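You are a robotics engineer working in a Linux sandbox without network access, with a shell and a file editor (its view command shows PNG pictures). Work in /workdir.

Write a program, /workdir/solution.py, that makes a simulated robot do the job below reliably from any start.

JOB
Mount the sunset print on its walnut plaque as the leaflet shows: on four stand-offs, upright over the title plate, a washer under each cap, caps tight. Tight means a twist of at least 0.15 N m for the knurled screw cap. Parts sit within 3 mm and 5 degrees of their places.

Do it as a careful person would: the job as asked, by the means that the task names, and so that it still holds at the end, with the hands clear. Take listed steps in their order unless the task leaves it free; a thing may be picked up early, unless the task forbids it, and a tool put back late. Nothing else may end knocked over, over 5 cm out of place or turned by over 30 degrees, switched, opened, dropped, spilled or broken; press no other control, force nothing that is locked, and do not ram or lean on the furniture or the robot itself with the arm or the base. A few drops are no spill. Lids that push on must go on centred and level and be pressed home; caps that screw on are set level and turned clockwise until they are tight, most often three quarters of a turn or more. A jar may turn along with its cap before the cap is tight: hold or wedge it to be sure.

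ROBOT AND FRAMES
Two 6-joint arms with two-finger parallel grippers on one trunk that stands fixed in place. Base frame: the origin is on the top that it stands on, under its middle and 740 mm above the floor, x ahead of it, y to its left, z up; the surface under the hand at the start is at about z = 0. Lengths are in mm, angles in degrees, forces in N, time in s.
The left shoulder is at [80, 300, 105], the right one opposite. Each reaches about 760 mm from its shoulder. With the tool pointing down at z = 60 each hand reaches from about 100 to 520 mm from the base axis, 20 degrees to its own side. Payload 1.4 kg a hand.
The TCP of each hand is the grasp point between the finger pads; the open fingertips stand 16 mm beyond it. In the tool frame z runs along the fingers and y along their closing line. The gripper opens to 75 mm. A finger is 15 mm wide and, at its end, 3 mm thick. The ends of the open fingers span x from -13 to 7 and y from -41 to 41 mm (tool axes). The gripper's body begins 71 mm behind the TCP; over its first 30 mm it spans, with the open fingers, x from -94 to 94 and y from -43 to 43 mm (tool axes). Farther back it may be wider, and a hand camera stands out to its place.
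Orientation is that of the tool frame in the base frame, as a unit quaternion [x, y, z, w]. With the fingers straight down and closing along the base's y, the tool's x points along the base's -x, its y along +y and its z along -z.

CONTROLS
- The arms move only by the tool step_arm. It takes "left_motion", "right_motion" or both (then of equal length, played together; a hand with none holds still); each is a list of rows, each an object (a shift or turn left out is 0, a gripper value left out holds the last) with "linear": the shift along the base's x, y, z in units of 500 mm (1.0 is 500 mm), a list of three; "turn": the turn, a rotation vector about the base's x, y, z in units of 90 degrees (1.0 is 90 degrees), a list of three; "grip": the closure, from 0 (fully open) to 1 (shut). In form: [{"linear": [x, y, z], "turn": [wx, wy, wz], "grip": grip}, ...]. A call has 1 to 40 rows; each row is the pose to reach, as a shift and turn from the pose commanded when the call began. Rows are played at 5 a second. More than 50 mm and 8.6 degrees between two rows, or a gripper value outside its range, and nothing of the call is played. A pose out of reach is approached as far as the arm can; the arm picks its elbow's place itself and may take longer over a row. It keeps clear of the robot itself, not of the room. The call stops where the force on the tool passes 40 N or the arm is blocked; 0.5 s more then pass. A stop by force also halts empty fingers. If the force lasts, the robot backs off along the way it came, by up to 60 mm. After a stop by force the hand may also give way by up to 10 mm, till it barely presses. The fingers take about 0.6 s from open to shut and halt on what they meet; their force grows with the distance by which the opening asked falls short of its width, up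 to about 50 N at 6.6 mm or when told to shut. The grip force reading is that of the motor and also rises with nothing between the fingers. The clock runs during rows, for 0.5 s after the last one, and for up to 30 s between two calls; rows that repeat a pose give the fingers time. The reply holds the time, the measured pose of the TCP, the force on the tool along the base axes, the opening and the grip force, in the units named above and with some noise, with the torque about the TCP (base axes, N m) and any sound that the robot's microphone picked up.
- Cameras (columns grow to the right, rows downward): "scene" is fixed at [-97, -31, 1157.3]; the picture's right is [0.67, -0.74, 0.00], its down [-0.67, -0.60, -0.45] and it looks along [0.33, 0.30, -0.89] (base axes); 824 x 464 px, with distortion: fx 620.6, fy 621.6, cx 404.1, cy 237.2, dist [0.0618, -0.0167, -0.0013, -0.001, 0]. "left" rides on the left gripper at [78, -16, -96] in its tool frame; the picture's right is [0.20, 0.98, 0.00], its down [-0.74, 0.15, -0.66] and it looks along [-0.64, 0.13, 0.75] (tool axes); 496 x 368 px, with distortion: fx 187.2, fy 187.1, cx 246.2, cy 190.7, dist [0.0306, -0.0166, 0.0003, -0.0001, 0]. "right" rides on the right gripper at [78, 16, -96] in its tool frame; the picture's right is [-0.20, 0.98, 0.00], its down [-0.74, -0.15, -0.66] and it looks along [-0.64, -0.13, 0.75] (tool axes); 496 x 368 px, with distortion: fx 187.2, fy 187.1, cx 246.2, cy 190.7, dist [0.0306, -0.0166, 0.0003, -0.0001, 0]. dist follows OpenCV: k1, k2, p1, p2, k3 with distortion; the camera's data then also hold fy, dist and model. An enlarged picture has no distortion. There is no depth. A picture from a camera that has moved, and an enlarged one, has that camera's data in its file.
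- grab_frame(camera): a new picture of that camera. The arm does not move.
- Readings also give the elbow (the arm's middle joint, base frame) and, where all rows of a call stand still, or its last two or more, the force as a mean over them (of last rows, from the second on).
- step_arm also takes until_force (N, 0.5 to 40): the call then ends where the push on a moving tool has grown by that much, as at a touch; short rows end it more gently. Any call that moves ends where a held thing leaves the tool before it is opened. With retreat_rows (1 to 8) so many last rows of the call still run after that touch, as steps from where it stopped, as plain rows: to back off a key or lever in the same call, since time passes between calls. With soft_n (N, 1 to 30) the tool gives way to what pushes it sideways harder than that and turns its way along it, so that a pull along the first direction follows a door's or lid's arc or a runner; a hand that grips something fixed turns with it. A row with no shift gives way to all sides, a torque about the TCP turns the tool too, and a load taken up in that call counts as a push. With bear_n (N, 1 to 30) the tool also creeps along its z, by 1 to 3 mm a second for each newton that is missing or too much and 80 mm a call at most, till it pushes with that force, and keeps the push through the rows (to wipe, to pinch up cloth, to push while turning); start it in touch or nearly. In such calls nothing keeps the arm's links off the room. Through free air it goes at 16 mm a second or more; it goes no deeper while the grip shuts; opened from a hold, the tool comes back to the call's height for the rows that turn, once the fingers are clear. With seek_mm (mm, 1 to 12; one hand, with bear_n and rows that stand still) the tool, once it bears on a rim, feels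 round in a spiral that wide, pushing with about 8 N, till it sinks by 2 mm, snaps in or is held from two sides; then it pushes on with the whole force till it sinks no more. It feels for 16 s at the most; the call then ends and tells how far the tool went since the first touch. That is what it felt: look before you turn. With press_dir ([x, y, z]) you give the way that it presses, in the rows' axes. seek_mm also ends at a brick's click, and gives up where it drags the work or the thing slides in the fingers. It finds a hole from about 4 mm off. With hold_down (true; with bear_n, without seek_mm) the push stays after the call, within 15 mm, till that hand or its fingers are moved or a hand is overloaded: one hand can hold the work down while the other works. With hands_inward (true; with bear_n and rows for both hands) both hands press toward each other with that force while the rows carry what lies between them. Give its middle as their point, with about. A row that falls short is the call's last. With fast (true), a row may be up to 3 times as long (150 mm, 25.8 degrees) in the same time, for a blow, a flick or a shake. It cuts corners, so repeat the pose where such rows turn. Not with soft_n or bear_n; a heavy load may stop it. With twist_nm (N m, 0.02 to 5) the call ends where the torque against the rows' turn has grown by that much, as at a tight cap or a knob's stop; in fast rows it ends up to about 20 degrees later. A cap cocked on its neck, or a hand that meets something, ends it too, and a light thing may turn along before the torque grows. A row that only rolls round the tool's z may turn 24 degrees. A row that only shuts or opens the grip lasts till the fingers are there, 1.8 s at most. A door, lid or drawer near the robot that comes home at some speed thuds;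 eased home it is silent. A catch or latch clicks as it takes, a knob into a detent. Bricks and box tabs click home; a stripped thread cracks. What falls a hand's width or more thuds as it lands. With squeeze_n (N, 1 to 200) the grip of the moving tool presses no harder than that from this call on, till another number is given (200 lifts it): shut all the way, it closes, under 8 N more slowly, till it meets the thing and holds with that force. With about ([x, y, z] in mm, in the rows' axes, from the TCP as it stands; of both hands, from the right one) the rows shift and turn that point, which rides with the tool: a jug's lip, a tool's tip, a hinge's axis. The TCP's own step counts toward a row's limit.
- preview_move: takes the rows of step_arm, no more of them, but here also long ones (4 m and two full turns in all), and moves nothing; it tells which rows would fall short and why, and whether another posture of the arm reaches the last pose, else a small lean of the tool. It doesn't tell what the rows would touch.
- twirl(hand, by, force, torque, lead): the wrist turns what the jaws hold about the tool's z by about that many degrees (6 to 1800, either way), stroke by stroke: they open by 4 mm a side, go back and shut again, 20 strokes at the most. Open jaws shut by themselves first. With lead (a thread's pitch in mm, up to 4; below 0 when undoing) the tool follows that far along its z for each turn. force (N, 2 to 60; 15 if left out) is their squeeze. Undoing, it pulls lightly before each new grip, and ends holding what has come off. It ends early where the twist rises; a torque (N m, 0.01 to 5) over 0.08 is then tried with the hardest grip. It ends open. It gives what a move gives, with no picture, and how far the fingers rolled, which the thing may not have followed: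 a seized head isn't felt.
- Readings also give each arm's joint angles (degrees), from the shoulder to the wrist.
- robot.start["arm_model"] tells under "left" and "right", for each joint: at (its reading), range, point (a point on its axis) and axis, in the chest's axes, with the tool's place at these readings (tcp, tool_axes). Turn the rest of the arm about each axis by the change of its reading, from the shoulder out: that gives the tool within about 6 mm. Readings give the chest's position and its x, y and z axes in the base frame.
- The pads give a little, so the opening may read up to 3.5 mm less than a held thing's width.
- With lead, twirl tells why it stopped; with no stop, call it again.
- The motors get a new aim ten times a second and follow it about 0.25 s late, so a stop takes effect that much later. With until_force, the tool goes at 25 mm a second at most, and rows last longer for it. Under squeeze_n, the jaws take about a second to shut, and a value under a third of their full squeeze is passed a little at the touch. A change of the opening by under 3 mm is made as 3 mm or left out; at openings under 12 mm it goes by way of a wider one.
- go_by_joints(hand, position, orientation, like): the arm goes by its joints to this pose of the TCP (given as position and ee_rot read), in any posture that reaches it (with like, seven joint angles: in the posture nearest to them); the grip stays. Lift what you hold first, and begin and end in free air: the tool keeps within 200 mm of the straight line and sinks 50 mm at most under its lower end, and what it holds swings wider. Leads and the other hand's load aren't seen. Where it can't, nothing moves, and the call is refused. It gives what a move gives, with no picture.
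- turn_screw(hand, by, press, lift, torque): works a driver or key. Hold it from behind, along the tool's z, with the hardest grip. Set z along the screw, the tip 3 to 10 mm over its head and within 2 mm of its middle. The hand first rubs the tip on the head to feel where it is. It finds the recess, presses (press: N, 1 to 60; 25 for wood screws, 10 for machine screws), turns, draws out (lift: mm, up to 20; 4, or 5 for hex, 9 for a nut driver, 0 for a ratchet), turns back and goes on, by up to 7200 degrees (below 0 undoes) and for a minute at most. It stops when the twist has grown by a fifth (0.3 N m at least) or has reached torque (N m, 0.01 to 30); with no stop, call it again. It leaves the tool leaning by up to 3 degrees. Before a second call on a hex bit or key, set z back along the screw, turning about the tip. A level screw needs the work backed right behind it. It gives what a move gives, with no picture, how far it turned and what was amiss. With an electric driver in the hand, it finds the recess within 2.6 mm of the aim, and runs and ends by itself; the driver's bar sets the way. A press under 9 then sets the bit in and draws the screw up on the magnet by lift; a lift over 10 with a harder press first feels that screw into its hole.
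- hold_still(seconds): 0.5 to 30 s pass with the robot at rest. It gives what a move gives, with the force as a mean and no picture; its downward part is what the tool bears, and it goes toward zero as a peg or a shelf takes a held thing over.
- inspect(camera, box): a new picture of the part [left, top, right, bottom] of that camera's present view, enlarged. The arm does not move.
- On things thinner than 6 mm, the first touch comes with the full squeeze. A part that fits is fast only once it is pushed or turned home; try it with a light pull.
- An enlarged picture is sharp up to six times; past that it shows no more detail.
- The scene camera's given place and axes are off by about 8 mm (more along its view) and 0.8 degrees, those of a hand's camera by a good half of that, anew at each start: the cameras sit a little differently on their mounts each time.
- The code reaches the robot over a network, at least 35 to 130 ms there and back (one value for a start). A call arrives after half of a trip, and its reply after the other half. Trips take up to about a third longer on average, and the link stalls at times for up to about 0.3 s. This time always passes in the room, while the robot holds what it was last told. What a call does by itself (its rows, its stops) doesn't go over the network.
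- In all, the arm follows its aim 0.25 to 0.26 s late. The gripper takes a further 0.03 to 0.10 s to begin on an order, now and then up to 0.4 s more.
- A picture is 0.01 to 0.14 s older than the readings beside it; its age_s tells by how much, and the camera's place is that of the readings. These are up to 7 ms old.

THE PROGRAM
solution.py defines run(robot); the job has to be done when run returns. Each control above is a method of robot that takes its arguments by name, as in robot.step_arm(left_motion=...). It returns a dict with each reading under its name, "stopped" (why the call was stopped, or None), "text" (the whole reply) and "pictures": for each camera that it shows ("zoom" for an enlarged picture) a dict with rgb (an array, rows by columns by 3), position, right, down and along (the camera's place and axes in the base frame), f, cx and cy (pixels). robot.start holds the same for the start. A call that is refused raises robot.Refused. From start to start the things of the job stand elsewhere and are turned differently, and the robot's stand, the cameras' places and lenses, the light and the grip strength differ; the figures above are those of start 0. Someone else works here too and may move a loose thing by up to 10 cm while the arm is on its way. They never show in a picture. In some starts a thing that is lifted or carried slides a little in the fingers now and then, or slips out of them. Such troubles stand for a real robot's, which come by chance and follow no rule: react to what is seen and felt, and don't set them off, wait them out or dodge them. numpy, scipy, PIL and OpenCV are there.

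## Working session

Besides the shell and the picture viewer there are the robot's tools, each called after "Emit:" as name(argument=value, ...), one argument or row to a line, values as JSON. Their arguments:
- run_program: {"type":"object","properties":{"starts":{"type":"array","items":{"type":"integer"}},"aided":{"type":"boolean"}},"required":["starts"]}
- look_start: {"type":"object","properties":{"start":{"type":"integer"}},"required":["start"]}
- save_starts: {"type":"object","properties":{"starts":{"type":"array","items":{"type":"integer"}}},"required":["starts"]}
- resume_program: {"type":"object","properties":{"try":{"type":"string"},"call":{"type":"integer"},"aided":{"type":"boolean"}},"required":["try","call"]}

Start 0 reads:
clock: 0.0
left_position: [397.4, 293.0, 111.6]
left_ee_rot: [-0.004, 1.0, -0.007, -0.006]
left_wrist_force: [0.1, -0.2, 0.0]
left_ft_torque: [-0.03, -0.04, -0.03]
left_width: 75.0
left_grip_force: 0.0
left_joint angles: [0.6, 25.1, 0.0, 77.0, 78.5, 89.1, 1.1]
left_elbow: [192.0, 299.1, 344.0]
right_position: [398.1, -294.0, 121.7]
right_ee_rot: [0.004, 1.0, 0.007, -0.01]
right_wrist_force: [0.4, 0.2, -0.8]
right_ft_torque: [-0.01, 0.02, -0.02]
right_width: 75.0
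right_grip_force: 0.1
right_joint angles: [0.5, 26.0, 0.0, 73.5, 81.6, 89.2, 1.0]
right_elbow: [196.0, -299.0, 342.0]
chest position: [0.2, 0.1, 105.0]
chest axes: [[1.0, 0.0, 0.0], [0.0, 1.0, 0.0], [0.0, 0.0, 1.0]]
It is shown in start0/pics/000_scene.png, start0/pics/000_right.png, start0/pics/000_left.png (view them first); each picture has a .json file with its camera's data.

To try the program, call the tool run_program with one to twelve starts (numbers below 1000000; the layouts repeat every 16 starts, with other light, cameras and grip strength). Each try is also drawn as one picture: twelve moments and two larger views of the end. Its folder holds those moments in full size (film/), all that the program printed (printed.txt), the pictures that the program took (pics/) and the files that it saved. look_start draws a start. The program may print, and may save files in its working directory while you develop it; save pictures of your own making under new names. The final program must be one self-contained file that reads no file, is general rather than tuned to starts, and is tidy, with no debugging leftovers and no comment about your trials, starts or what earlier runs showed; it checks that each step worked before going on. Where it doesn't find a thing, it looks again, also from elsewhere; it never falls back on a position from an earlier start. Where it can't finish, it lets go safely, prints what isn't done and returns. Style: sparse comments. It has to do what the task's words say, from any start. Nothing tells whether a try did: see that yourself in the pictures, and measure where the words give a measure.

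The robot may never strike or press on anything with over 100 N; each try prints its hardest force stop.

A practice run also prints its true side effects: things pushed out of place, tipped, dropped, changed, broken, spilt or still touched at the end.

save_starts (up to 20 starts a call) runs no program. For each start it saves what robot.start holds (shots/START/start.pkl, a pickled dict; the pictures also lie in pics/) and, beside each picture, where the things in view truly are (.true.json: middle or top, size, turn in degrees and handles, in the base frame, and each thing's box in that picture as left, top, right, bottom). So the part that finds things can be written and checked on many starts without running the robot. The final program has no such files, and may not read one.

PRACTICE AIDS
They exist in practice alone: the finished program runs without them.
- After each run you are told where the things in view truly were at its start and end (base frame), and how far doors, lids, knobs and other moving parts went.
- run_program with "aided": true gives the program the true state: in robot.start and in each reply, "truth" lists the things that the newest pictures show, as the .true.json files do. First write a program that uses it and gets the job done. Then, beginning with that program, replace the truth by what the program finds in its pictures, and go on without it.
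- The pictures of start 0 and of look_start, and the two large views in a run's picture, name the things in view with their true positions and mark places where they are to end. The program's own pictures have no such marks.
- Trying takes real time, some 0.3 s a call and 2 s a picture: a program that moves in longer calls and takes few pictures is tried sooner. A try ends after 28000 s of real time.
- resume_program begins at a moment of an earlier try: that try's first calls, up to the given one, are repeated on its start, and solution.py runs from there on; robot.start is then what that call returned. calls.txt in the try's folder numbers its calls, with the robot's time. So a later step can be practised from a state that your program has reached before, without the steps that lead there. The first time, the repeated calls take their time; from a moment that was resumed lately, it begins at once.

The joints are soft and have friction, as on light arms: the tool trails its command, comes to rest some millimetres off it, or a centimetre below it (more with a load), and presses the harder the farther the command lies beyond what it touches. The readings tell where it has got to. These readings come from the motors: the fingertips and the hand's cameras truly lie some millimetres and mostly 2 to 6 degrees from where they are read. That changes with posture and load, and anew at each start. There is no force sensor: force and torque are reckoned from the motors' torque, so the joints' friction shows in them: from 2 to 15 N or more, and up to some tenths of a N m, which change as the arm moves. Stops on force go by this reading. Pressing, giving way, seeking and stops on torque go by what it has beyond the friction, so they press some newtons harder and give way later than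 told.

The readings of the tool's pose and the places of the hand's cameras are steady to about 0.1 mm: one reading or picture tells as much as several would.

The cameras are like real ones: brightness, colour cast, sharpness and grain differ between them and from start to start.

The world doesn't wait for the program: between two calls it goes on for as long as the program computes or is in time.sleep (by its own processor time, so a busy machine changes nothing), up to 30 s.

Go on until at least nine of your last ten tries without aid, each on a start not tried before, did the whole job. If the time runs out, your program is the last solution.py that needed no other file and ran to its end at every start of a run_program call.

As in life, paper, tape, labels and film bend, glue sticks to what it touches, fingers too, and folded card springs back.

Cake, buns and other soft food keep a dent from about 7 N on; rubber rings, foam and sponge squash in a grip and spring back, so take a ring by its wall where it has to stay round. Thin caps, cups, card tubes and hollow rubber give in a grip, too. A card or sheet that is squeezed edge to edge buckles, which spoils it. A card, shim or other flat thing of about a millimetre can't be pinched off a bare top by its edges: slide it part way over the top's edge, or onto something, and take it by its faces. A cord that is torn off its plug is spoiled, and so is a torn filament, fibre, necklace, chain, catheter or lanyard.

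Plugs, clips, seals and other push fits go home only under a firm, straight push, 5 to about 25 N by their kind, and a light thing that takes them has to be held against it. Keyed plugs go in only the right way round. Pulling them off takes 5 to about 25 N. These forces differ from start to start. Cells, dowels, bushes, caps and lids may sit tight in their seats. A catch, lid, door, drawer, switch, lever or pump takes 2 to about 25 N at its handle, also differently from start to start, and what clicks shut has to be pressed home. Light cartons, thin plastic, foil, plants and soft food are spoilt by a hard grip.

```bash
cd /workdir; ls -laR . | head -50; cat start0/pics/*.json; nproc; free -g; python3 -V
```

```text
.:
total 16
drwxr-xr-x  4 agent agent 4096 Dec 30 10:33 .
drwxr-xr-x 22 root  root  4096 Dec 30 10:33 ..
drwxr-xr-x  2 agent agent 4096 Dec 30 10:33 pics
drwxr-xr-x  3 agent agent 4096 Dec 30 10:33 start0

./pics:
total 8
drwxr-xr-x 2 agent agent 4096 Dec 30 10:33 .
drwxr-xr-x 4 agent agent 4096 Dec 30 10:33 ..

./start0:
total 12
drwxr-xr-x 3 agent agent 4096 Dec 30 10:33 .
drwxr-xr-x 4 agent agent 4096 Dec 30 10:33 ..
drwxr-xr-x 2 agent agent 4096 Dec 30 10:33 pics

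./start0/pics:
total 1036
drwxr-xr-x 2 agent agent   4096 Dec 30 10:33 .
drwxr-xr-x 3 agent agent   4096 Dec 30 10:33 ..
-rw-r--r-- 1 agent agent    273 Jan  1  1970 000_left.json
-rw-r--r-- 1 agent agent 267363 Jan  1  1970 000_left.png
-rw-r--r-- 1 agent agent    275 Jan  1  1970 000_right.json
-rw-r--r-- 1 agent agent 225716 Jan  1  1970 000_right.png
-rw-r--r-- 1 agent agent    274 Jan  1  1970 000_scene.json
-rw-r--r-- 1 agent agent 536780 Jan  1  1970 000_scene.png
{"position": [320.3, 277.2, 208.9], "right": [-0.211, 0.9774, -0.0122], "down": [0.7448, 0.1688, 0.6456], "along": [0.633, 0.1272, -0.7635], "f": 187.2, "cx": 246.2, "cy": 190.7, "fy": 187.1, "dist": [0.0306, -0.0166, 0.0003, -0.0001, 0], "model": "radial", "age_s": 0.079}{"position": [322.8, -278.6, 219.6], "right": [0.2114, 0.9774, 0.0087], "down": [0.7505, -0.1679, 0.6391], "along": [0.6262, -0.1286, -0.769], "f": 187.2, "cx": 246.2, "cy": 190.7, "fy": 187.1, "dist": [0.0306, -0.0166, 0.0003, -0.0001, 0], "model": "radial", "age_s": 0.088}{"position": [-97.0, -31.0, 1157.3], "right": [0.6682, -0.7439, 0.0], "down": [-0.665, -0.5973, -0.4484], "along": [0.3336, 0.2996, -0.8938], "f": 620.6, "cx": 404.1, "cy": 237.2, "fy": 621.6, "dist": [0.0618, -0.0167, -0.0013, -0.001, 0], "model": "radial", "age_s": 0.098}2
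               total        used        free      shared  buff/cache   available
Mem:               3           0           3           0           0           3
Swap:              0           0           0
Python 3.13.15
```

View /workdir/start0/pics/000_scene.png

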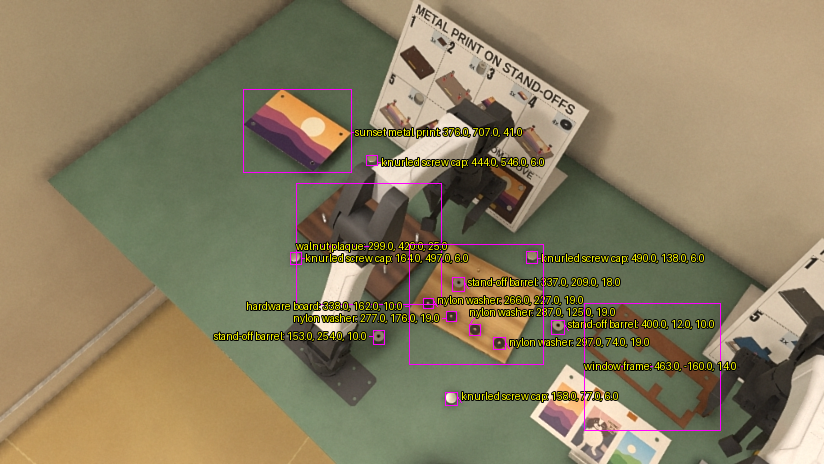

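View /workdir/start0/pics/000_right.png

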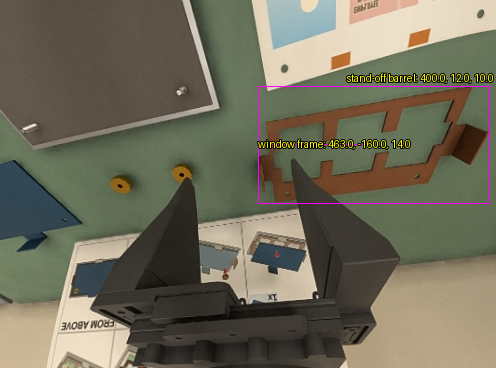

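View /workdir/start0/pics/000_left.png

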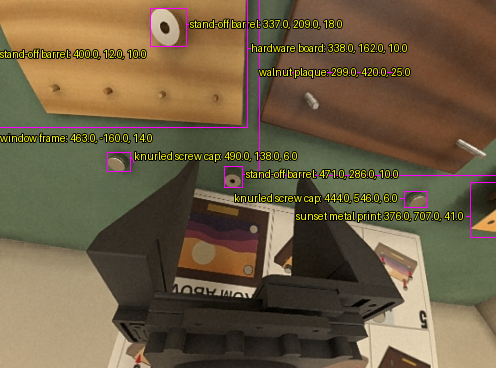

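Emit:
save_starts(
  starts=[0,1,2,3,4,5,6,7,8,9,10,11,12,13,14,15],
)

```text
shots/0: start.pkl, pics/000_scene.true.json, pics/000_right.true.json, pics/000_left.true.json
shots/1: start.pkl, pics/000_scene.true.json, pics/000_right.true.json, pics/000_left.true.json
shots/2: start.pkl, pics/000_scene.true.json, pics/000_right.true.json, pics/000_left.true.json
shots/3: start.pkl, pics/000_scene.true.json, pics/000_right.true.json, pics/000_left.true.json
shots/4: start.pkl, pics/000_scene.true.json, pics/000_right.true.json, pics/000_left.true.json
shots/5: start.pkl, pics/000_scene.true.json, pics/000_right.true.json, pics/000_left.true.json
shots/6: start.pkl, pics/000_scene.true.json, pics/000_right.true.json, pics/000_left.true.json
shots/7: start.pkl, pics/000_scene.true.json, pics/000_right.true.json, pics/000_left.true.json
shots/8: start.pkl, pics/000_scene.true.json, pics/000_right.true.json, pics/000_left.true.json
shots/9: start.pkl, pics/000_scene.true.json, pics/000_right.true.json, pics/000_left.true.json
shots/10: start.pkl, pics/000_scene.true.json, pics/000_right.true.json, pics/000_left.true.json
shots/11: start.pkl, pics/000_scene.true.json, pics/000_right.true.json, pics/000_left.true.json
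shots/12: start.pkl, pics/000_scene.true.json, pics/000_right.true.json, pics/000_left.true.json
shots/13: start.pkl, pics/000_scene.true.json, pics/000_right.true.json, pics/000_left.true.json
shots/14: start.pkl, pics/000_scene.true.json, pics/000_right.true.json, pics/000_left.true.json
shots/15: start.pkl, pics/000_scene.true.json, pics/000_right.true.json, pics/000_left.true.json
```

Emit:
look_start(
  start=1,
)

```text
clock: 0.0
left_position: [398.1, 293.4, 113.0]
left_ee_rot: [-0.004, 1.0, -0.008, -0.004]
left_wrist_force: [1.0, -0.5, -0.4]
left_ft_torque: [-0.05, -0.03, 0.02]
left_width: 74.9
left_grip_force: 0.1
left_joint angles: [0.6, 25.1, 0.0, 76.7, 78.7, 89.1, 1.0]
left_elbow: [191.8, 299.0, 343.9]
right_position: [398.9, -293.7, 121.9]
right_ee_rot: [0.004, 1.0, 0.007, -0.007]
right_wrist_force: [-0.2, -0.3, 0.4]
right_ft_torque: [0.02, -0.04, -0.02]
right_width: 74.9
right_grip_force: 0.1
right_joint angles: [0.5, 25.7, 0.0, 73.8, 81.2, 89.2, 1.0]
right_elbow: [195.1, -299.0, 343.0]
chest position: [-0.1, 0.1, 105.1]
chest axes: [[1.0, 0.0, 0.0], [0.0, 1.0, 0.0], [0.0, 0.0, 1.0]]
pictures: runs/002_start1/pics/000_scene.png, runs/002_start1/pics/000_right.png, runs/002_start1/pics/000_left.png
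```

```bash
cd /workdir; ls shots/0 shots/0/pics; python3 -c "
import json
for c in ['scene','left','right']:
    d=json.load(open(f'shots/0/pics/000_{c}.true.json'))
    print(c)
    if isinstance(d,list):
        for t in d: print(t)
    else:
        for k,v in d.items(): print(k,v)
"; python3 -c "
import pickle
d=pickle.load(open('shots/0/start.pkl','rb'))
for k,v in d.items():
    if k=='pictures':
        for c,p in v.items(): print(c,{a:(b if a!='rgb' else b.shape) for a,b in p.items()})
    else: print(k,':',v)
"
```

```text
shots/0:
pics
start.pkl

shots/0/pics:
000_left.json
000_left.png
000_left.true.json
000_right.json
000_right.png
000_right.true.json
000_scene.json
000_scene.png
000_scene.true.json
scene
time_s 0.0
things [{'name': 'walnut plaque', 'centre': [299.0, 420.0, 25.0], 'size': [244.0, 183.0, 51.0], 'yaw': -91.0, 'tilt': 0, 'foot_top_z': [0.0, 51.0], 'box': [296, 183, 441, 304]}, {'name': 'sunset metal print', 'centre': [376.0, 707.0, 41.0], 'size': [203.0, 127.0, 1.0], 'yaw': -85.0, 'tilt': 0, 'foot_top_z': [40.0, 41.0], 'box': [243, 89, 351, 172]}, {'name': 'stand-off barrel', 'centre': [337.0, 209.0, 18.0], 'size': [21.0, 21.0, 19.0], 'yaw': 7.0, 'tilt': 0, 'foot_top_z': [8.0, 27.0], 'box': [452, 277, 464, 291]}, {'name': 'nylon washer', 'centre': [266.0, 227.0, 19.0], 'size': [21.0, 21.0, 3.0], 'yaw': -169.0, 'tilt': 0, 'foot_top_z': [17.0, 20.0], 'box': [423, 298, 433, 308]}, {'name': 'stand-off barrel', 'centre': [471.0, 286.0, 10.0], 'size': [21.0, 21.0, 19.0], 'yaw': 172.0, 'tilt': 0, 'foot_top_z': [0.0, 19.0]}, {'name': 'nylon washer', 'centre': [277.0, 176.0, 19.0], 'size': [21.0, 21.0, 3.0], 'yaw': -169.0, 'tilt': 0, 'foot_top_z': [17.0, 20.0], 'box': [446, 311, 456, 321]}, {'name': 'stand-off barrel', 'centre': [153.0, 254.0, 10.0],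 'size': [21.0, 21.0, 19.0], 'yaw': -2.0, 'tilt': 0, 'foot_top_z': [0.0, 19.0], 'box': [373, 330, 384, 344]}, {'name': 'nylon washer', 'centre': [287.0, 125.0, 19.0], 'size': [21.0, 21.0, 3.0], 'yaw': -169.0, 'tilt': 0, 'foot_top_z': [17.0, 20.0], 'box': [469, 324, 480, 335]}, {'name': 'stand-off barrel', 'centre': [400.0, 12.0, 10.0], 'size': [21.0, 21.0, 19.0], 'yaw': 48.0, 'tilt': 0, 'foot_top_z': [0.0, 19.0], 'box': [551, 320, 564, 334]}, {'name': 'nylon washer', 'centre': [297.0, 74.0, 19.0], 'size': [21.0, 21.0, 3.0], 'yaw': -169.0, 'tilt': 0, 'foot_top_z': [17.0, 20.0], 'box': [493, 337, 505, 349]}, {'name': 'knurled screw cap', 'centre': [164.0, 497.0, 6.0], 'size': [22.0, 22.0, 12.0], 'yaw': 69.0, 'tilt': 0, 'foot_top_z': [0.0, 12.0], 'box': [290, 252, 301, 264]}, {'name': 'knurled screw cap', 'centre': [444.0, 546.0, 6.0], 'size': [22.0, 22.0, 12.0], 'yaw': -31.0, 'tilt': 0, 'foot_top_z': [0.0, 12.0], 'box': [366, 155, 377, 165]}, {'name': 'knurled screw cap', 'centre': [158.0, 77.0, 6.0], 'size': [22.0, 22.0, 12.0], 'yaw': -35.0, 'tilt': 0, 'foot_top_z': [0.0, 12.0], 'box': [445, 392, 457, 405]}, {'name': 'knurled screw cap', 'centre': [490.0, 138.0, 6.0], 'size': [22.0, 22.0, 12.0], 'yaw': 176.0, 'tilt': 0, 'foot_top_z': [0.0, 12.0], 'box': [526, 251, 537, 263]}, {'name': 'hardware board', 'centre': [338.0, 162.0, 10.0], 'size': [210.0, 170.0, 20.0], 'yaw': -79.0, 'tilt': 0, 'foot_top_z': [0.0, 21.0], 'box': [409, 244, 543, 364]}, {'name': 'window frame', 'centre': [463.0, -160.0, 14.0], 'size': [245.0, 124.0, 28.0], 'yaw': -92.0, 'tilt': 0, 'foot_top_z': [0.0, 28.0], 'box': [584, 303, 720, 430]}]
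left
time_s 0.0
things [{'name': 'walnut plaque', 'centre': [299.0, 420.0, 25.0], 'size': [244.0, 183.0, 51.0], 'yaw': -91.0, 'tilt': 0, 'foot_top_z': [0.0, 51.0], 'box': [259, -26, 528, 175]}, {'name': 'sunset metal print', 'centre': [376.0, 707.0, 41.0], 'size': [203.0, 127.0, 1.0], 'yaw': -85.0, 'tilt': 0, 'foot_top_z': [40.0, 41.0], 'box': [470, 182, 528, 237]}, {'name': 'stand-off barrel', 'centre': [337.0, 209.0, 18.0], 'size': [21.0, 21.0, 19.0], 'yaw': 7.0, 'tilt': 0, 'foot_top_z': [8.0, 27.0], 'box': [150, 8, 186, 46]}, {'name': 'nylon washer', 'centre': [266.0, 227.0, 19.0], 'size': [21.0, 21.0, 3.0], 'yaw': -169.0, 'tilt': 0, 'foot_top_z': [17.0, 20.0]}, {'name': 'stand-off barrel', 'centre': [471.0, 286.0, 10.0], 'size': [21.0, 21.0, 19.0], 'yaw': 172.0, 'tilt': 0, 'foot_top_z': [0.0, 19.0], 'box': [224, 166, 242, 187]}, {'name': 'nylon washer', 'centre': [277.0, 176.0, 19.0], 'size': [21.0, 21.0, 3.0], 'yaw': -169.0, 'tilt': 0, 'foot_top_z': [17.0, 20.0]}, {'name': 'stand-off barrel', 'centre': [153.0, 254.0, 10.0], 'size': [21.0, 21.0, 19.0], 'yaw': -2.0, 'tilt': 0, 'foot_top_z': [0.0, 19.0]}, {'name': 'nylon washer', 'centre': [287.0, 125.0, 19.0], 'size': [21.0, 21.0, 3.0], 'yaw': -169.0, 'tilt': 0, 'foot_top_z': [17.0, 20.0]}, {'name': 'stand-off barrel', 'centre': [400.0, 12.0, 10.0], 'size': [21.0, 21.0, 19.0], 'yaw': 48.0, 'tilt': 0, 'foot_top_z': [0.0, 19.0], 'box': [-29, 43, -12, 69]}, {'name': 'nylon washer', 'centre': [297.0, 74.0, 19.0], 'size': [21.0, 21.0, 3.0], 'yaw': -169.0, 'tilt': 0, 'foot_top_z': [17.0, 20.0]}, {'name': 'knurled screw cap', 'centre': [164.0, 497.0, 6.0], 'size': [22.0, 22.0, 12.0], 'yaw': 69.0, 'tilt': 0, 'foot_top_z': [0.0, 12.0]}, {'name': 'knurled screw cap', 'centre': [444.0, 546.0, 6.0], 'size': [22.0, 22.0, 12.0], 'yaw':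 -31.0, 'tilt': 0, 'foot_top_z': [0.0, 12.0], 'box': [404, 191, 427, 207]}, {'name': 'knurled screw cap', 'centre': [158.0, 77.0, 6.0], 'size': [22.0, 22.0, 12.0], 'yaw': -35.0, 'tilt': 0, 'foot_top_z': [0.0, 12.0]}, {'name': 'knurled screw cap', 'centre': [490.0, 138.0, 6.0], 'size': [22.0, 22.0, 12.0], 'yaw': 176.0, 'tilt': 0, 'foot_top_z': [0.0, 12.0], 'box': [107, 152, 130, 171]}, {'name': 'hardware board', 'centre': [338.0, 162.0, 10.0], 'size': [210.0, 170.0, 20.0], 'yaw': -79.0, 'tilt': 0, 'foot_top_z': [0.0, 21.0], 'box': [-29, -26, 247, 127]}, {'name': 'window frame', 'centre': [463.0, -160.0, 14.0], 'size': [245.0, 124.0, 28.0], 'yaw': -92.0, 'tilt': 0, 'foot_top_z': [0.0, 28.0], 'box': [-36, 118, -23, 154]}]
right
time_s 0.0
things [{'name': 'walnut plaque', 'centre': [299.0, 420.0, 25.0], 'size': [244.0, 183.0, 51.0], 'yaw': -91.0, 'tilt': 0, 'foot_top_z': [0.0, 51.0]}, {'name': 'sunset metal print', 'centre': [376.0, 707.0, 41.0], 'size': [203.0, 127.0, 1.0], 'yaw': -85.0, 'tilt': 0, 'foot_top_z': [40.0, 41.0]}, {'name': 'stand-off barrel', 'centre': [337.0, 209.0, 18.0], 'size': [21.0, 21.0, 19.0], 'yaw': 7.0, 'tilt': 0, 'foot_top_z': [8.0, 27.0]}, {'name': 'nylon washer', 'centre': [266.0, 227.0, 19.0], 'size': [21.0, 21.0, 3.0], 'yaw': -169.0, 'tilt': 0, 'foot_top_z': [17.0, 20.0]}, {'name': 'stand-off barrel', 'centre': [471.0, 286.0, 10.0], 'size': [21.0, 21.0, 19.0], 'yaw': 172.0, 'tilt': 0, 'foot_top_z': [0.0, 19.0]}, {'name': 'nylon washer', 'centre': [277.0, 176.0, 19.0], 'size': [21.0, 21.0, 3.0], 'yaw': -169.0, 'tilt': 0, 'foot_top_z': [17.0, 20.0]}, {'name': 'stand-off barrel', 'centre': [153.0, 254.0, 10.0], 'size': [21.0, 21.0, 19.0], 'yaw': -2.0, 'tilt': 0, 'foot_top_z': [0.0, 19.0]}, {'name': 'nylon washer', 'centre': [287.0, 125.0, 19.0], 'size':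 [21.0, 21.0, 3.0], 'yaw': -169.0, 'tilt': 0, 'foot_top_z': [17.0, 20.0]}, {'name': 'stand-off barrel', 'centre': [400.0, 12.0, 10.0], 'size': [21.0, 21.0, 19.0], 'yaw': 48.0, 'tilt': 0, 'foot_top_z': [0.0, 19.0], 'box': [517, 70, 523, 84]}, {'name': 'nylon washer', 'centre': [297.0, 74.0, 19.0], 'size': [21.0, 21.0, 3.0], 'yaw': -169.0, 'tilt': 0, 'foot_top_z': [17.0, 20.0]}, {'name': 'knurled screw cap', 'centre': [164.0, 497.0, 6.0], 'size': [22.0, 22.0, 12.0], 'yaw': 69.0, 'tilt': 0, 'foot_top_z': [0.0, 12.0]}, {'name': 'knurled screw cap', 'centre': [444.0, 546.0, 6.0], 'size': [22.0, 22.0, 12.0], 'yaw': -31.0, 'tilt': 0, 'foot_top_z': [0.0, 12.0]}, {'name': 'knurled screw cap', 'centre': [158.0, 77.0, 6.0], 'size': [22.0, 22.0, 12.0], 'yaw': -35.0, 'tilt': 0, 'foot_top_z': [0.0, 12.0]}, {'name': 'knurled screw cap', 'centre': [490.0, 138.0, 6.0], 'size': [22.0, 22.0, 12.0], 'yaw': 176.0, 'tilt': 0, 'foot_top_z': [0.0, 12.0]}, {'name': 'hardware board', 'centre': [338.0, 162.0, 10.0], 'size': [210.0, 170.0, 20.0], 'yaw': -79.0, 'tilt': 0, 'foot_top_z': [0.0, 21.0]}, {'name': 'window frame', 'centre': [463.0, -160.0, 14.0], 'size': [245.0, 124.0, 28.0], 'yaw': -92.0, 'tilt': 0, 'foot_top_z': [0.0, 28.0], 'box': [258, 86, 489, 203]}]
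stopped : None
text : clock: 0.0
left_position: [397.4, 293.0, 111.6]
left_ee_rot: [-0.004, 1.0, -0.007, -0.006]
left_wrist_force: [0.1, -0.2, 0.0]
left_ft_torque: [-0.03, -0.04, -0.03]
left_width: 75.0
left_grip_force: 0.0
left_joint angles: [0.6, 25.1, 0.0, 77.0, 78.5, 89.1, 1.1]
left_elbow: [192.0, 299.1, 344.0]
right_position: [398.1, -294.0, 121.7]
right_ee_rot: [0.004, 1.0, 0.007, -0.01]
right_wrist_force: [0.4, 0.2, -0.8]
right_ft_torque: [-0.01, 0.02, -0.02]
right_width: 75.0
right_grip_force: 0.1
right_joint angles: [0.5, 26.0, 0.0, 73.5, 81.6, 89.2, 1.0]
right_elbow: [196.0, -299.0, 342.0]
chest position: [0.2, 0.1, 105.0]
chest axes: [[1.0, 0.0, 0.0], [0.0, 1.0, 0.0], [0.0, 0.0, 1.0]]
clock : 0.0
left_position : [397.4, 293.0, 111.6]
left_ee_rot : [-0.004, 1.0, -0.007, -0.006]
left_wrist_force : [0.1, -0.2, 0.0]
left_ft_torque : [-0.03, -0.04, -0.03]
left_width : 75.0
left_grip_force : 0.0
left_joint angles : [0.6, 25.1, 0.0, 77.0, 78.5, 89.1, 1.1]
left_elbow : [192.0, 299.1, 344.0]
right_position : [398.1, -294.0, 121.7]
right_ee_rot : [0.004, 1.0, 0.007, -0.01]
right_wrist_force : [0.4, 0.2, -0.8]
right_ft_torque : [-0.01, 0.02, -0.02]
right_width : 75.0
right_grip_force : 0.1
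right_joint angles : [0.5, 26.0, 0.0, 73.5, 81.6, 89.2, 1.0]
right_elbow : [196.0, -299.0, 342.0]
chest position : [0.2, 0.1, 105.0]
chest axes : [[1.0, 0.0, 0.0], [0.0, 1.0, 0.0], [0.0, 0.0, 1.0]]
scene {'position': array([ -97. ,  -31. , 1157.3]), 'right': array([ 0.6682, -0.7439,  0.    ]), 'down': array([-0.665 , -0.5973, -0.4484]), 'along': array([ 0.3336,  0.2996, -0.8938]), 'f': 620.6, 'cx': 404.1, 'cy': 237.2, 'fy': 621.6, 'dist': array([ 0.0618, -0.0167, -0.0013, -0.001 ,  0.    ]), 'model': 'radial', 'age_s': 0.098, 'rgb': (464, 824, 3)}
right {'position': array([ 322.8, -278.6,  219.6]), 'right': array([0.2114, 0.9774, 0.0087]), 'down': array([ 0.7505, -0.1679,  0.6391]), 'along': array([ 0.6262, -0.1286, -0.769 ]), 'f': 187.2, 'cx': 246.2, 'cy': 190.7, 'fy': 187.1, 'dist': array([ 0.0306, -0.0166,  0.0003, -0.0001,  0.    ]), 'model': 'radial', 'age_s': 0.088, 'rgb': (368, 496, 3)}
left {'position': array([320.3, 277.2, 208.9]), 'right': array([-0.211 ,  0.9774, -0.0122]), 'down': array([0.7448, 0.1688, 0.6456]), 'along': array([ 0.633 ,  0.1272, -0.7635]), 'f': 187.2, 'cx': 246.2, 'cy': 190.7, 'fy': 187.1, 'dist': array([ 0.0306, -0.0166,  0.0003, -0.0001,  0.    ]), 'model': 'radial', 'age_s': 0.079, 'rgb': (368, 496, 3)}
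arm_model : {'left': {'at': [0.62, 25.11, 0.0, 77.02, 78.51, 89.14, 1.08], 'range': [[-148.0, 173.0], [-88.0, 118.0], [0.0, 0.0], [2.0, 175.0], [-88.0, 88.0], [2.0, 178.0], [-118.0, 118.0]], 'point': [[60.0, 300.0, -40.9], [80.0, 299.8, 0.0], [80.0, 299.8, 0.0], [192.0, 298.5, 239.1], [444.1, 295.8, 246.3], [482.8, 295.4, 171.8], [442.9, 295.3, 137.0]], 'axis': [[0.0, 0.0, -1.0], [0.0108, 0.9999, 0.0], [0.0, 0.0, 0.0], [0.0108, 0.9999, 0.0], [0.0108, 0.9999, 0.0], [0.9999, -0.0108, -0.0112], [0.0114, 0.0149, 0.9998]], 'slides': [False, False, False, False, False, False, False], 'tcp': [397.4, 293.0, 6.5], 'tool_axes': [[-0.9999, -0.0081, 0.0115], [-0.0082, 0.9999, -0.0148], [-0.0114, -0.0149, -0.9998]]}, 'right': {'at': [0.48, 25.98, 0.0, 73.55, 81.61, 89.2, 0.98], 'range': [[-148.0, 173.0], [-88.0, 118.0], [0.0, 0.0], [2.0, 175.0], [-88.0, 88.0], [2.0, 178.0], [-118.0, 118.0]], 'point': [[60.0, -300.0, -40.9], [80.0, -299.8, 0.0], [80.0, -299.8, 0.0], [195.6, -298.8, 237.4], [447.2, -296.7, 256.0], [485.2, -296.4, 181.2], [445.0, -296.3, 146.7]], 'axis': [[0.0, 0.0, 1.0], [-0.0084, 1.0, 0.0], [0.0, 0.0, 0.0], [-0.0084, 1.0, 0.0], [-0.0084, 1.0, 0.0], [-0.9998, -0.0084, 0.0199], [-0.0201, 0.0138, -0.9997]], 'slides': [False, False, False, False, False, False, False], 'tcp': [398.4, -294.1, 16.6], 'tool_axes': [[-0.9998, 0.0087, 0.0202], [0.009, 0.9999, 0.0137], [-0.0201, 0.0138, -0.9997]]}}
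```

View /workdir/runs/002_start1/pics/000_scene.png

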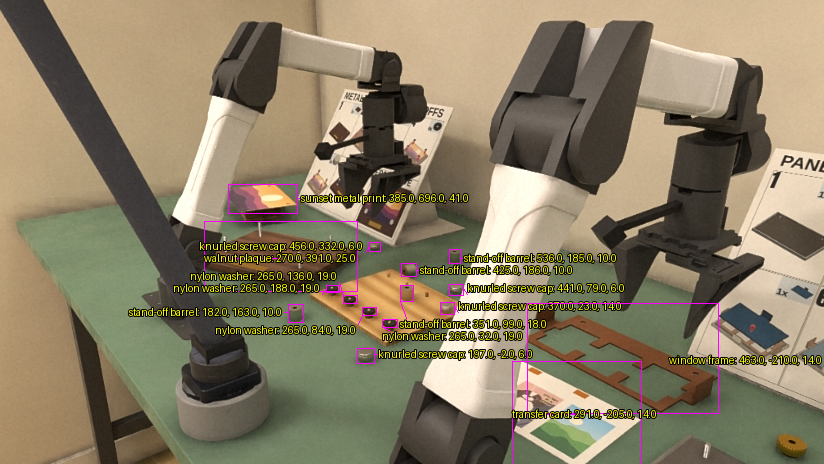

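```bash
cd /workdir; mkdir -p v; cat > sheet.py <<'E'
import pickle,json,numpy as np,cv2
for g in range(4):
    ims=[]
    for s in range(g*4,g*4+4):
        d=pickle.load(open(f'shots/{s}/start.pkl','rb'))
        im=d['pictures']['scene']['rgb'][:,:,::-1].copy()
        cv2.putText(im,str(s),(10,30),0,1,(0,0,255),2)
        ims.append(cv2.resize(im,(824,464)))
    cv2.imwrite(f'v/sheet{g}.png',np.vstack([np.hstack(ims[:2]),np.hstack(ims[2:])]))
for s in range(16):
    d=pickle.load(open(f'shots/{s}/start.pkl','rb'))
    p=d['pictures']['scene']
    print(s,p['rgb'].shape,p['position'],p['along'],p['f'], d['pictures']['left']['rgb'].shape,d['pictures']['left']['f'],d['pictures']['left']['position'],d['left_position'])
    T=json.load(open(f'shots/{s}/pics/000_scene.true.json'))['things']
    for n in ['walnut plaque','sunset metal print','hardware board','stand-off barrel','nylon washer','knurled screw cap']:
        print('   ',n,[(t['centre'],t['yaw']) if n[0] in 'wh' or n[1]=='u' else t['centre'] for t in T if t['name']==n], {tuple(t['size']) for t in T if t['name']==n})
    print('    other',[(t['name'],t['centre']) for t in T if t['name'] not in ['walnut plaque','sunset metal print','hardware board','stand-off barrel','nylon washer','knurled screw cap']])
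E
python3 sheet.py
```

```text
0 (464, 824, 3) [ -97.   -31.  1157.3] [ 0.3336  0.2996 -0.8938] 620.6 (368, 496, 3) 187.2 [320.3 277.2 208.9] [397.4, 293.0, 111.6]
    walnut plaque [([299.0, 420.0, 25.0], -91.0)] {(244.0, 183.0, 51.0)}
    sunset metal print [([376.0, 707.0, 41.0], -85.0)] {(203.0, 127.0, 1.0)}
    hardware board [([338.0, 162.0, 10.0], -79.0)] {(210.0, 170.0, 20.0)}
    stand-off barrel [[337.0, 209.0, 18.0], [471.0, 286.0, 10.0], [153.0, 254.0, 10.0], [400.0, 12.0, 10.0]] {(21.0, 21.0, 19.0)}
    nylon washer [[266.0, 227.0, 19.0], [277.0, 176.0, 19.0], [287.0, 125.0, 19.0], [297.0, 74.0, 19.0]] {(21.0, 21.0, 3.0)}
    knurled screw cap [[164.0, 497.0, 6.0], [444.0, 546.0, 6.0], [158.0, 77.0, 6.0], [490.0, 138.0, 6.0]] {(22.0, 22.0, 12.0)}
    other [('window frame', [463.0, -160.0, 14.0])]
1 (464, 824, 3) [-222.7 -613.2  436.8] [ 0.5898  0.7359 -0.3324] 620.6 (368, 496, 3) 187.2 [320.5 277.5 210.2] [398.1, 293.4, 113.0]
    walnut plaque [([270.0, 391.0, 25.0], -67.0)] {(244.0, 183.0, 51.0)}
    sunset metal print [([385.0, 696.0, 41.0], -103.0)] {(203.0, 127.0, 1.0)}
    hardware board [] set()
    stand-off barrel [[182.0, 163.0, 10.0], [425.0, 186.0, 10.0], [351.0, 99.0, 18.0], [536.0, 185.0, 10.0]] {(21.0, 21.0, 19.0)}
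    nylon washer [[265.0, 188.0, 19.0], [265.0, 136.0, 19.0], [265.0, 84.0, 19.0], [265.0, 32.0, 19.0]] {(21.0, 21.0, 3.0)}
    knurled screw cap [[456.0, 332.0, 6.0], [197.0, -2.0, 6.0], [441.0, 79.0, 6.0], [370.0, 23.0, 14.0]] {(22.0, 22.0, 12.0)}
    other [('window frame', [463.0, -210.0, 14.0]), ('transfer card', [291.0, -205.0, 14.0])]
2 (464, 824, 3) [ -57.1   43.9 1063.8] [ 0.3265  0.0317 -0.9447] 620.6 (368, 496, 3) 187.2 [319.9 277.8 211.2] [397.0, 293.3, 113.2]
    walnut plaque [([314.0, 90.0, 25.0], -90.0)] {(244.0, 183.0, 51.0)}
    sunset metal print [([243.0, 412.0, 41.0], -51.0)] {(203.0, 127.0, 1.0)}
    hardware board [([323.0, -190.0, 10.0], -90.0)] {(210.0, 170.0, 20.0)}
    stand-off barrel [[464.0, -34.0, 10.0], [308.0, -306.0, 10.0], [447.0, 137.0, 10.0], [499.0, -323.0, 10.0]] {(21.0, 21.0, 19.0)}
    nylon washer [[265.0, -112.0, 19.0], [265.0, -164.0, 19.0], [265.0, -216.0, 19.0], [265.0, -268.0, 19.0]] {(21.0, 21.0, 3.0)}
    knurled screw cap [[147.0, 39.0, 6.0], [537.0, -163.0, 6.0], [311.0, -178.0, 14.0], [149.0, -120.0, 6.0]] {(22.0, 22.0, 12.0)}
    other [('window frame', [463.0, -510.0, 14.0])]
3 (464, 824, 3) [-148.4  204.5 1188.5] [ 0.3768  0.0557 -0.9246] 620.6 (368, 496, 3) 187.2 [321.  277.  210.3] [398.3, 292.5, 113.1]
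    walnut plaque [([188.0, 568.0, 25.0], -7.0)] {(244.0, 183.0, 51.0)}
    sunset metal print [([212.0, 795.0, 41.0], -89.0)] {(203.0, 127.0, 1.0)}
    hardware board [([312.0, 323.0, 10.0], -89.0)] {(210.0, 170.0, 20.0)}
    stand-off barrel [[318.0, 310.0, 18.0], [352.0, 587.0, 10.0], [409.0, 171.0, 10.0], [150.0, 414.0, 10.0]] {(21.0, 21.0, 19.0)}
    nylon washer [[253.0, 400.0, 19.0], [255.0, 244.0, 19.0]] {(21.0, 21.0, 3.0)}
    knurled screw cap [[407.0, 221.0, 10.0], [325.0, 228.0, 14.0], [297.0, 171.0, 6.0], [167.0, 267.0, 6.0]] {(22.0, 22.0, 12.0)}
    other [('leaflet', [587.0, -330.0, 133.0]), ('register board', [248.0, -330.0, 15.0]), ('window frame', [413.0, -60.0, 14.0])]
4 (464, 824, 3) [ -786.  -1154.9   827.8] [ 0.6472  0.6223 -0.4403] 620.6 (368, 496, 3) 187.2 [320.4 278.4 209.7] [397.8, 293.7, 112.4]
    walnut plaque [([222.0, 14.0, 25.0], -100.0)] {(244.0, 183.0, 51.0)}
    sunset metal print [([252.0, 292.0, 41.0], -63.0)] {(203.0, 127.0, 1.0)}
    hardware board [([323.0, -290.0, 10.0], -90.0)] {(210.0, 170.0, 20.0)}
    stand-off barrel [[454.0, -143.0, 10.0], [448.0, -327.0, 10.0], [122.0, -417.0, 10.0]] {(21.0, 21.0, 19.0)}
    nylon washer [[265.0, -212.0, 19.0], [265.0, -264.0, 19.0], [265.0, -316.0, 19.0], [265.0, -368.0, 19.0]] {(21.0, 21.0, 3.0)}
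    knurled screw cap [[424.0, -80.0, 6.0], [340.0, -403.0, 10.0], [486.0, -102.0, 6.0], [544.0, -375.0, 6.0]] {(22.0, 22.0, 12.0)}
    other [('print rest', [252.0, 292.0, 20.0]), ('leaflet', [621.0, -24.0, 133.0])]
5 (464, 824, 3) [   6.9  130.8 1205.6] [ 0.2595  0.05   -0.9644] 620.6 (368, 496, 3) 187.2 [319.1 278.7 211.8] [396.1, 293.7, 114.4]
    walnut plaque [([314.0, 430.0, 25.0], 10.0)] {(244.0, 183.0, 51.0)}
    sunset metal print [([383.0, 711.0, 41.0], -59.0)] {(203.0, 127.0, 1.0)}
    hardware board [] set()
    stand-off barrel [[163.0, 257.0, 10.0], [460.0, 224.0, 10.0], [338.0, 230.0, 18.0], [383.0, 9.0, 10.0]] {(21.0, 21.0, 19.0)}
    nylon washer [[261.0, 235.0, 19.0], [259.0, 183.0, 19.0], [257.0, 131.0, 19.0], [256.0, 79.0, 19.0]] {(21.0, 21.0, 3.0)}
    knurled screw cap [[459.0, 139.0, 6.0], [179.0, 178.0, 6.0], [152.0, 51.0, 6.0], [325.0, 6.0, 6.0]] {(22.0, 22.0, 12.0)}
    other [('window frame', [463.0, -210.0, 14.0]), ('transfer card', [291.0, -205.0, 14.0])]
6 (464, 824, 3) [-194.5 -664.4  470.6] [ 0.5277  0.789  -0.3147] 620.6 (368, 496, 3) 187.2 [321.1 278.1 204.9] [398.1, 293.5, 107.8]
    walnut plaque [([312.0, 536.0, 25.0], -106.0)] {(244.0, 183.0, 51.0)}
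    sunset metal print [([325.0, 828.0, 41.0], -48.0)] {(203.0, 127.0, 1.0)}
    hardware board [([273.0, 260.0, 10.0], -90.0)] {(210.0, 170.0, 20.0)}
    stand-off barrel [[399.0, 116.0, 10.0], [261.0, 355.0, 18.0], [319.0, 265.0, 18.0]] {(21.0, 21.0, 19.0)}
    nylon washer [[215.0, 338.0, 19.0], [215.0, 286.0, 19.0], [215.0, 234.0, 19.0], [215.0, 182.0, 19.0]] {(21.0, 21.0, 3.0)}
    knurled screw cap [[144.0, 316.0, 6.0], [270.0, 125.0, 6.0], [467.0, 218.0, 6.0], [323.0, 327.0, 14.0]] {(22.0, 22.0, 12.0)}
    other [('leaflet', [587.0, -330.0, 133.0]), ('register board', [248.0, -330.0, 15.0])]
7 (464, 824, 3) [  79.4  271.4 1132.5] [ 0.1629 -0.1442 -0.9761] 539.0 (368, 496, 3) 187.2 [319.9 277.9 209.1] [397.5, 293.2, 111.9]
    walnut plaque [([288.0, 215.0, 25.0], -170.0)] {(244.0, 183.0, 51.0)}
    sunset metal print [([309.0, 486.0, 41.0], -58.0)] {(203.0, 127.0, 1.0)}
    hardware board [] set()
    stand-off barrel [[314.0, -146.0, 18.0], [463.0, 17.0, 10.0], [107.0, 154.0, 10.0], [358.0, -264.0, 10.0]] {(21.0, 21.0, 19.0)}
    nylon washer [[166.0, -50.0, 19.0], [188.0, -97.0, 19.0], [210.0, -144.0, 19.0], [231.0, -192.0, 19.0]] {(21.0, 21.0, 3.0)}
    knurled screw cap [[412.0, -5.0, 6.0], [357.0, -176.0, 10.0], [213.0, -261.0, 6.0], [508.0, -99.0, 6.0]] {(22.0, 22.0, 12.0)}
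    other [('window frame', [463.0, -410.0, 14.0]), ('transfer card', [291.0, -405.0, 14.0])]
8 (464, 824, 3) [-152.3 -444.2  787.8] [ 0.3719  0.6382 -0.6741] 620.6 (368, 496, 3) 187.2 [321.4 277.  204.3] [398.7, 292.7, 107.3]
    walnut plaque [([282.0, 424.0, 25.0], -93.0)] {(244.0, 183.0, 51.0)}
    sunset metal print [([286.0, 710.0, 41.0], -102.0)] {(203.0, 127.0, 1.0)}
    hardware board [] set()
    stand-off barrel [[495.0, 168.0, 10.0], [448.0, 316.0, 10.0], [263.0, 265.0, 10.0], [440.0, 29.0, 10.0]] {(21.0, 21.0, 19.0)}
    nylon washer [[265.0, 188.0, 19.0], [265.0, 136.0, 19.0], [265.0, 84.0, 19.0], [265.0, 32.0, 19.0]] {(21.0, 21.0, 3.0)}
    knurled screw cap [[426.0, -41.0, 6.0], [453.0, 465.0, 6.0], [513.0, 104.0, 6.0], [121.0, 26.0, 6.0]] {(22.0, 22.0, 12.0)}
    other [('window frame', [463.0, -210.0, 14.0]), ('transfer card', [291.0, -205.0, 14.0])]
9 (464, 824, 3) [ -90.1  247.9 1130.4] [ 0.3508 -0.0046 -0.9364] 620.6 (368, 496, 3) 187.2 [320.1 278.2 209.1] [396.9, 293.8, 111.1]
    walnut plaque [([271.0, 398.0, 25.0], 110.0)] {(244.0, 183.0, 51.0)}
    sunset metal print [([281.0, 694.0, 41.0], -81.0)] {(203.0, 127.0, 1.0)}
    hardware board [] set()
    stand-off barrel [[516.0, 125.0, 10.0], [132.0, 94.0, 10.0], [459.0, 312.0, 10.0], [202.0, 209.0, 10.0]] {(21.0, 21.0, 19.0)}
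    nylon washer [[265.0, 188.0, 19.0], [265.0, 136.0, 19.0], [265.0, 84.0, 19.0], [265.0, 32.0, 19.0]] {(21.0, 21.0, 3.0)}
    knurled screw cap [[469.0, 219.0, 6.0], [460.0, 102.0, 6.0], [160.0, -16.0, 6.0], [317.0, -2.0, 11.0]] {(22.0, 22.0, 12.0)}
    other [('window frame', [463.0, -210.0, 14.0]), ('transfer card', [291.0, -205.0, 14.0])]
10 (464, 824, 3) [-334.3 -373.3  758.3] [ 0.5535  0.5632 -0.6135] 620.6 (368, 496, 3) 187.2 [319.8 278.2 210. ] [397.1, 293.4, 112.8]
    walnut plaque [([316.0, 379.0, 25.0], -89.0)] {(244.0, 183.0, 51.0)}
    sunset metal print [([418.0, 680.0, 41.0], -68.0)] {(203.0, 127.0, 1.0)}
    hardware board [([361.0, 94.0, 10.0], -107.0)] {(210.0, 170.0, 20.0)}
    stand-off barrel [[136.0, 249.0, 10.0], [396.0, 156.0, 18.0], [450.0, 20.0, 10.0]] {(21.0, 21.0, 19.0)}
    nylon washer [[328.0, 185.0, 19.0], [313.0, 135.0, 19.0], [298.0, 86.0, 19.0], [283.0, 36.0, 19.0]] {(21.0, 21.0, 3.0)}
    knurled screw cap [[496.0, 321.0, 6.0], [120.0, 111.0, 6.0], [208.0, 93.0, 6.0], [459.0, 256.0, 6.0]] {(22.0, 22.0, 12.0)}
    other [('window frame', [463.0, -210.0, 14.0]), ('transfer card', [291.0, -205.0, 14.0])]
11 (464, 824, 3) [-207.8 -575.4  542.6] [ 0.5541  0.7223 -0.4138] 620.6 (368, 496, 3) 187.2 [321.3 278.  205.6] [398.3, 293.4, 108.2]
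    walnut plaque [([285.0, 409.0, 25.0], 88.0)] {(244.0, 183.0, 51.0)}
    sunset metal print [([353.0, 668.0, 41.0], -109.0)] {(203.0, 127.0, 1.0)}
    hardware board [] set()
    stand-off barrel [[413.0, 516.0, 10.0], [366.0, 119.0, 18.0], [543.0, 75.0, 10.0], [494.0, 45.0, 10.0]] {(21.0, 21.0, 19.0)}
    nylon washer [[256.0, 203.0, 19.0], [257.0, 151.0, 19.0], [259.0, 99.0, 19.0], [261.0, 47.0, 19.0]] {(21.0, 21.0, 3.0)}
    knurled screw cap [[329.0, 24.0, 14.0], [448.0, 42.0, 6.0], [407.0, 194.0, 10.0], [122.0, 217.0, 6.0]] {(22.0, 22.0, 12.0)}
    other [('window frame', [463.0, -210.0, 14.0]), ('transfer card', [291.0, -205.0, 14.0])]
12 (464, 824, 3) [-95.6  58.8 638.2] [ 0.5075  0.4632 -0.7266] 331.3 (368, 496, 3) 187.2 [321.3 278.5 212.2] [398.6, 293.6, 115.0]
    walnut plaque [([277.0, 417.0, 25.0], -90.0)] {(244.0, 183.0, 51.0)}
    sunset metal print [([227.0, 706.0, 41.0], -60.0)] {(203.0, 127.0, 1.0)}
    hardware board [] set()
    stand-off barrel [[413.0, 264.0, 10.0], [322.0, 70.0, 18.0], [165.0, 186.0, 10.0], [432.0, 362.0, 10.0]] {(21.0, 21.0, 19.0)}
    nylon washer [[244.0, 182.0, 19.0], [250.0, 131.0, 19.0], [255.0, 79.0, 19.0], [261.0, 27.0, 19.0]] {(21.0, 21.0, 3.0)}
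    knurled screw cap [[519.0, 53.0, 6.0], [333.0, 114.0, 14.0], [457.0, 171.0, 6.0], [371.0, 23.0, 14.0]] {(22.0, 22.0, 12.0)}
    other [('window frame', [463.0, -210.0, 14.0]), ('transfer card', [291.0, -205.0, 14.0])]
13 (464, 824, 3) [-84.7  74.7 997.6] [ 0.3979 -0.1316 -0.908 ] 620.6 (368, 496, 3) 187.2 [318.9 277.7 217.3] [395.0, 293.3, 119.6]
    walnut plaque [([319.0, 104.0, 25.0], -87.0)] {(244.0, 183.0, 51.0)}
    sunset metal print [([340.0, 356.0, 41.0], -97.0)] {(203.0, 127.0, 1.0)}
    hardware board [([323.0, -190.0, 10.0], -90.0)] {(210.0, 170.0, 20.0)}
    stand-off barrel [[493.0, 18.0, 10.0], [452.0, 90.0, 10.0], [455.0, -68.0, 10.0], [80.0, -120.0, 10.0]] {(21.0, 21.0, 19.0)}
    nylon washer [[265.0, -112.0, 19.0], [265.0, -164.0, 19.0], [265.0, -216.0, 19.0], [265.0, -268.0, 19.0]] {(21.0, 21.0, 3.0)}
    knurled screw cap [[366.0, -203.0, 14.0], [156.0, 130.0, 6.0], [460.0, -135.0, 6.0], [323.0, -326.0, 6.0]] {(22.0, 22.0, 12.0)}
    other [('window frame', [463.0, -510.0, 14.0])]
14 (464, 824, 3) [-219.1 -593.2  582. ] [ 0.5491  0.7326 -0.4022] 620.6 (368, 496, 3) 187.2 [321.5 277.3 207. ] [398.5, 292.7, 109.8]
    walnut plaque [([303.0, 537.0, 25.0], -172.0)] {(244.0, 183.0, 51.0)}
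    sunset metal print [([280.0, 812.0, 41.0], -73.0)] {(203.0, 127.0, 1.0)}
    hardware board [([262.0, 257.0, 10.0], -91.0)] {(210.0, 170.0, 20.0)}
    stand-off barrel [[410.0, 381.0, 10.0], [248.0, 233.0, 18.0], [413.0, 251.0, 10.0], [72.0, 103.0, 10.0]] {(21.0, 21.0, 19.0)}
    nylon washer [[206.0, 336.0, 19.0], [205.0, 284.0, 19.0], [204.0, 232.0, 19.0], [203.0, 180.0, 19.0]] {(21.0, 21.0, 3.0)}
    knurled screw cap [[413.0, 169.0, 6.0], [305.0, 93.0, 6.0], [343.0, 387.0, 6.0], [136.0, 253.0, 6.0]] {(22.0, 22.0, 12.0)}
    other [('leaflet', [587.0, -330.0, 133.0])]
15 (464, 824, 3) [ -16.2  267.7 1010.5] [ 0.254  -0.2559 -0.9327] 559.1 (368, 496, 3) 187.2 [320.5 277.7 210. ] [398.2, 292.8, 112.7]
    walnut plaque [([293.0, 110.0, 25.0], -80.0)] {(244.0, 183.0, 51.0)}
    sunset metal print [([245.0, 374.0, 41.0], -83.0)] {(203.0, 127.0, 1.0)}
    hardware board [([328.0, -187.0, 10.0], -90.0)] {(210.0, 170.0, 20.0)}
    stand-off barrel [[157.0, -189.0, 10.0], [402.0, -257.0, 18.0], [450.0, -72.0, 10.0], [442.0, -26.0, 10.0]] {(21.0, 21.0, 19.0)}
    nylon washer [[270.0, -109.0, 19.0], [270.0, -161.0, 19.0], [270.0, -213.0, 19.0], [270.0, -265.0, 19.0]] {(21.0, 21.0, 3.0)}
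    knurled screw cap [[459.0, -132.0, 6.0], [474.0, -234.0, 6.0], [246.0, -354.0, 6.0], [199.0, -192.0, 6.0]] {(22.0, 22.0, 12.0)}
    other [('window frame', [463.0, -510.0, 14.0])]
```

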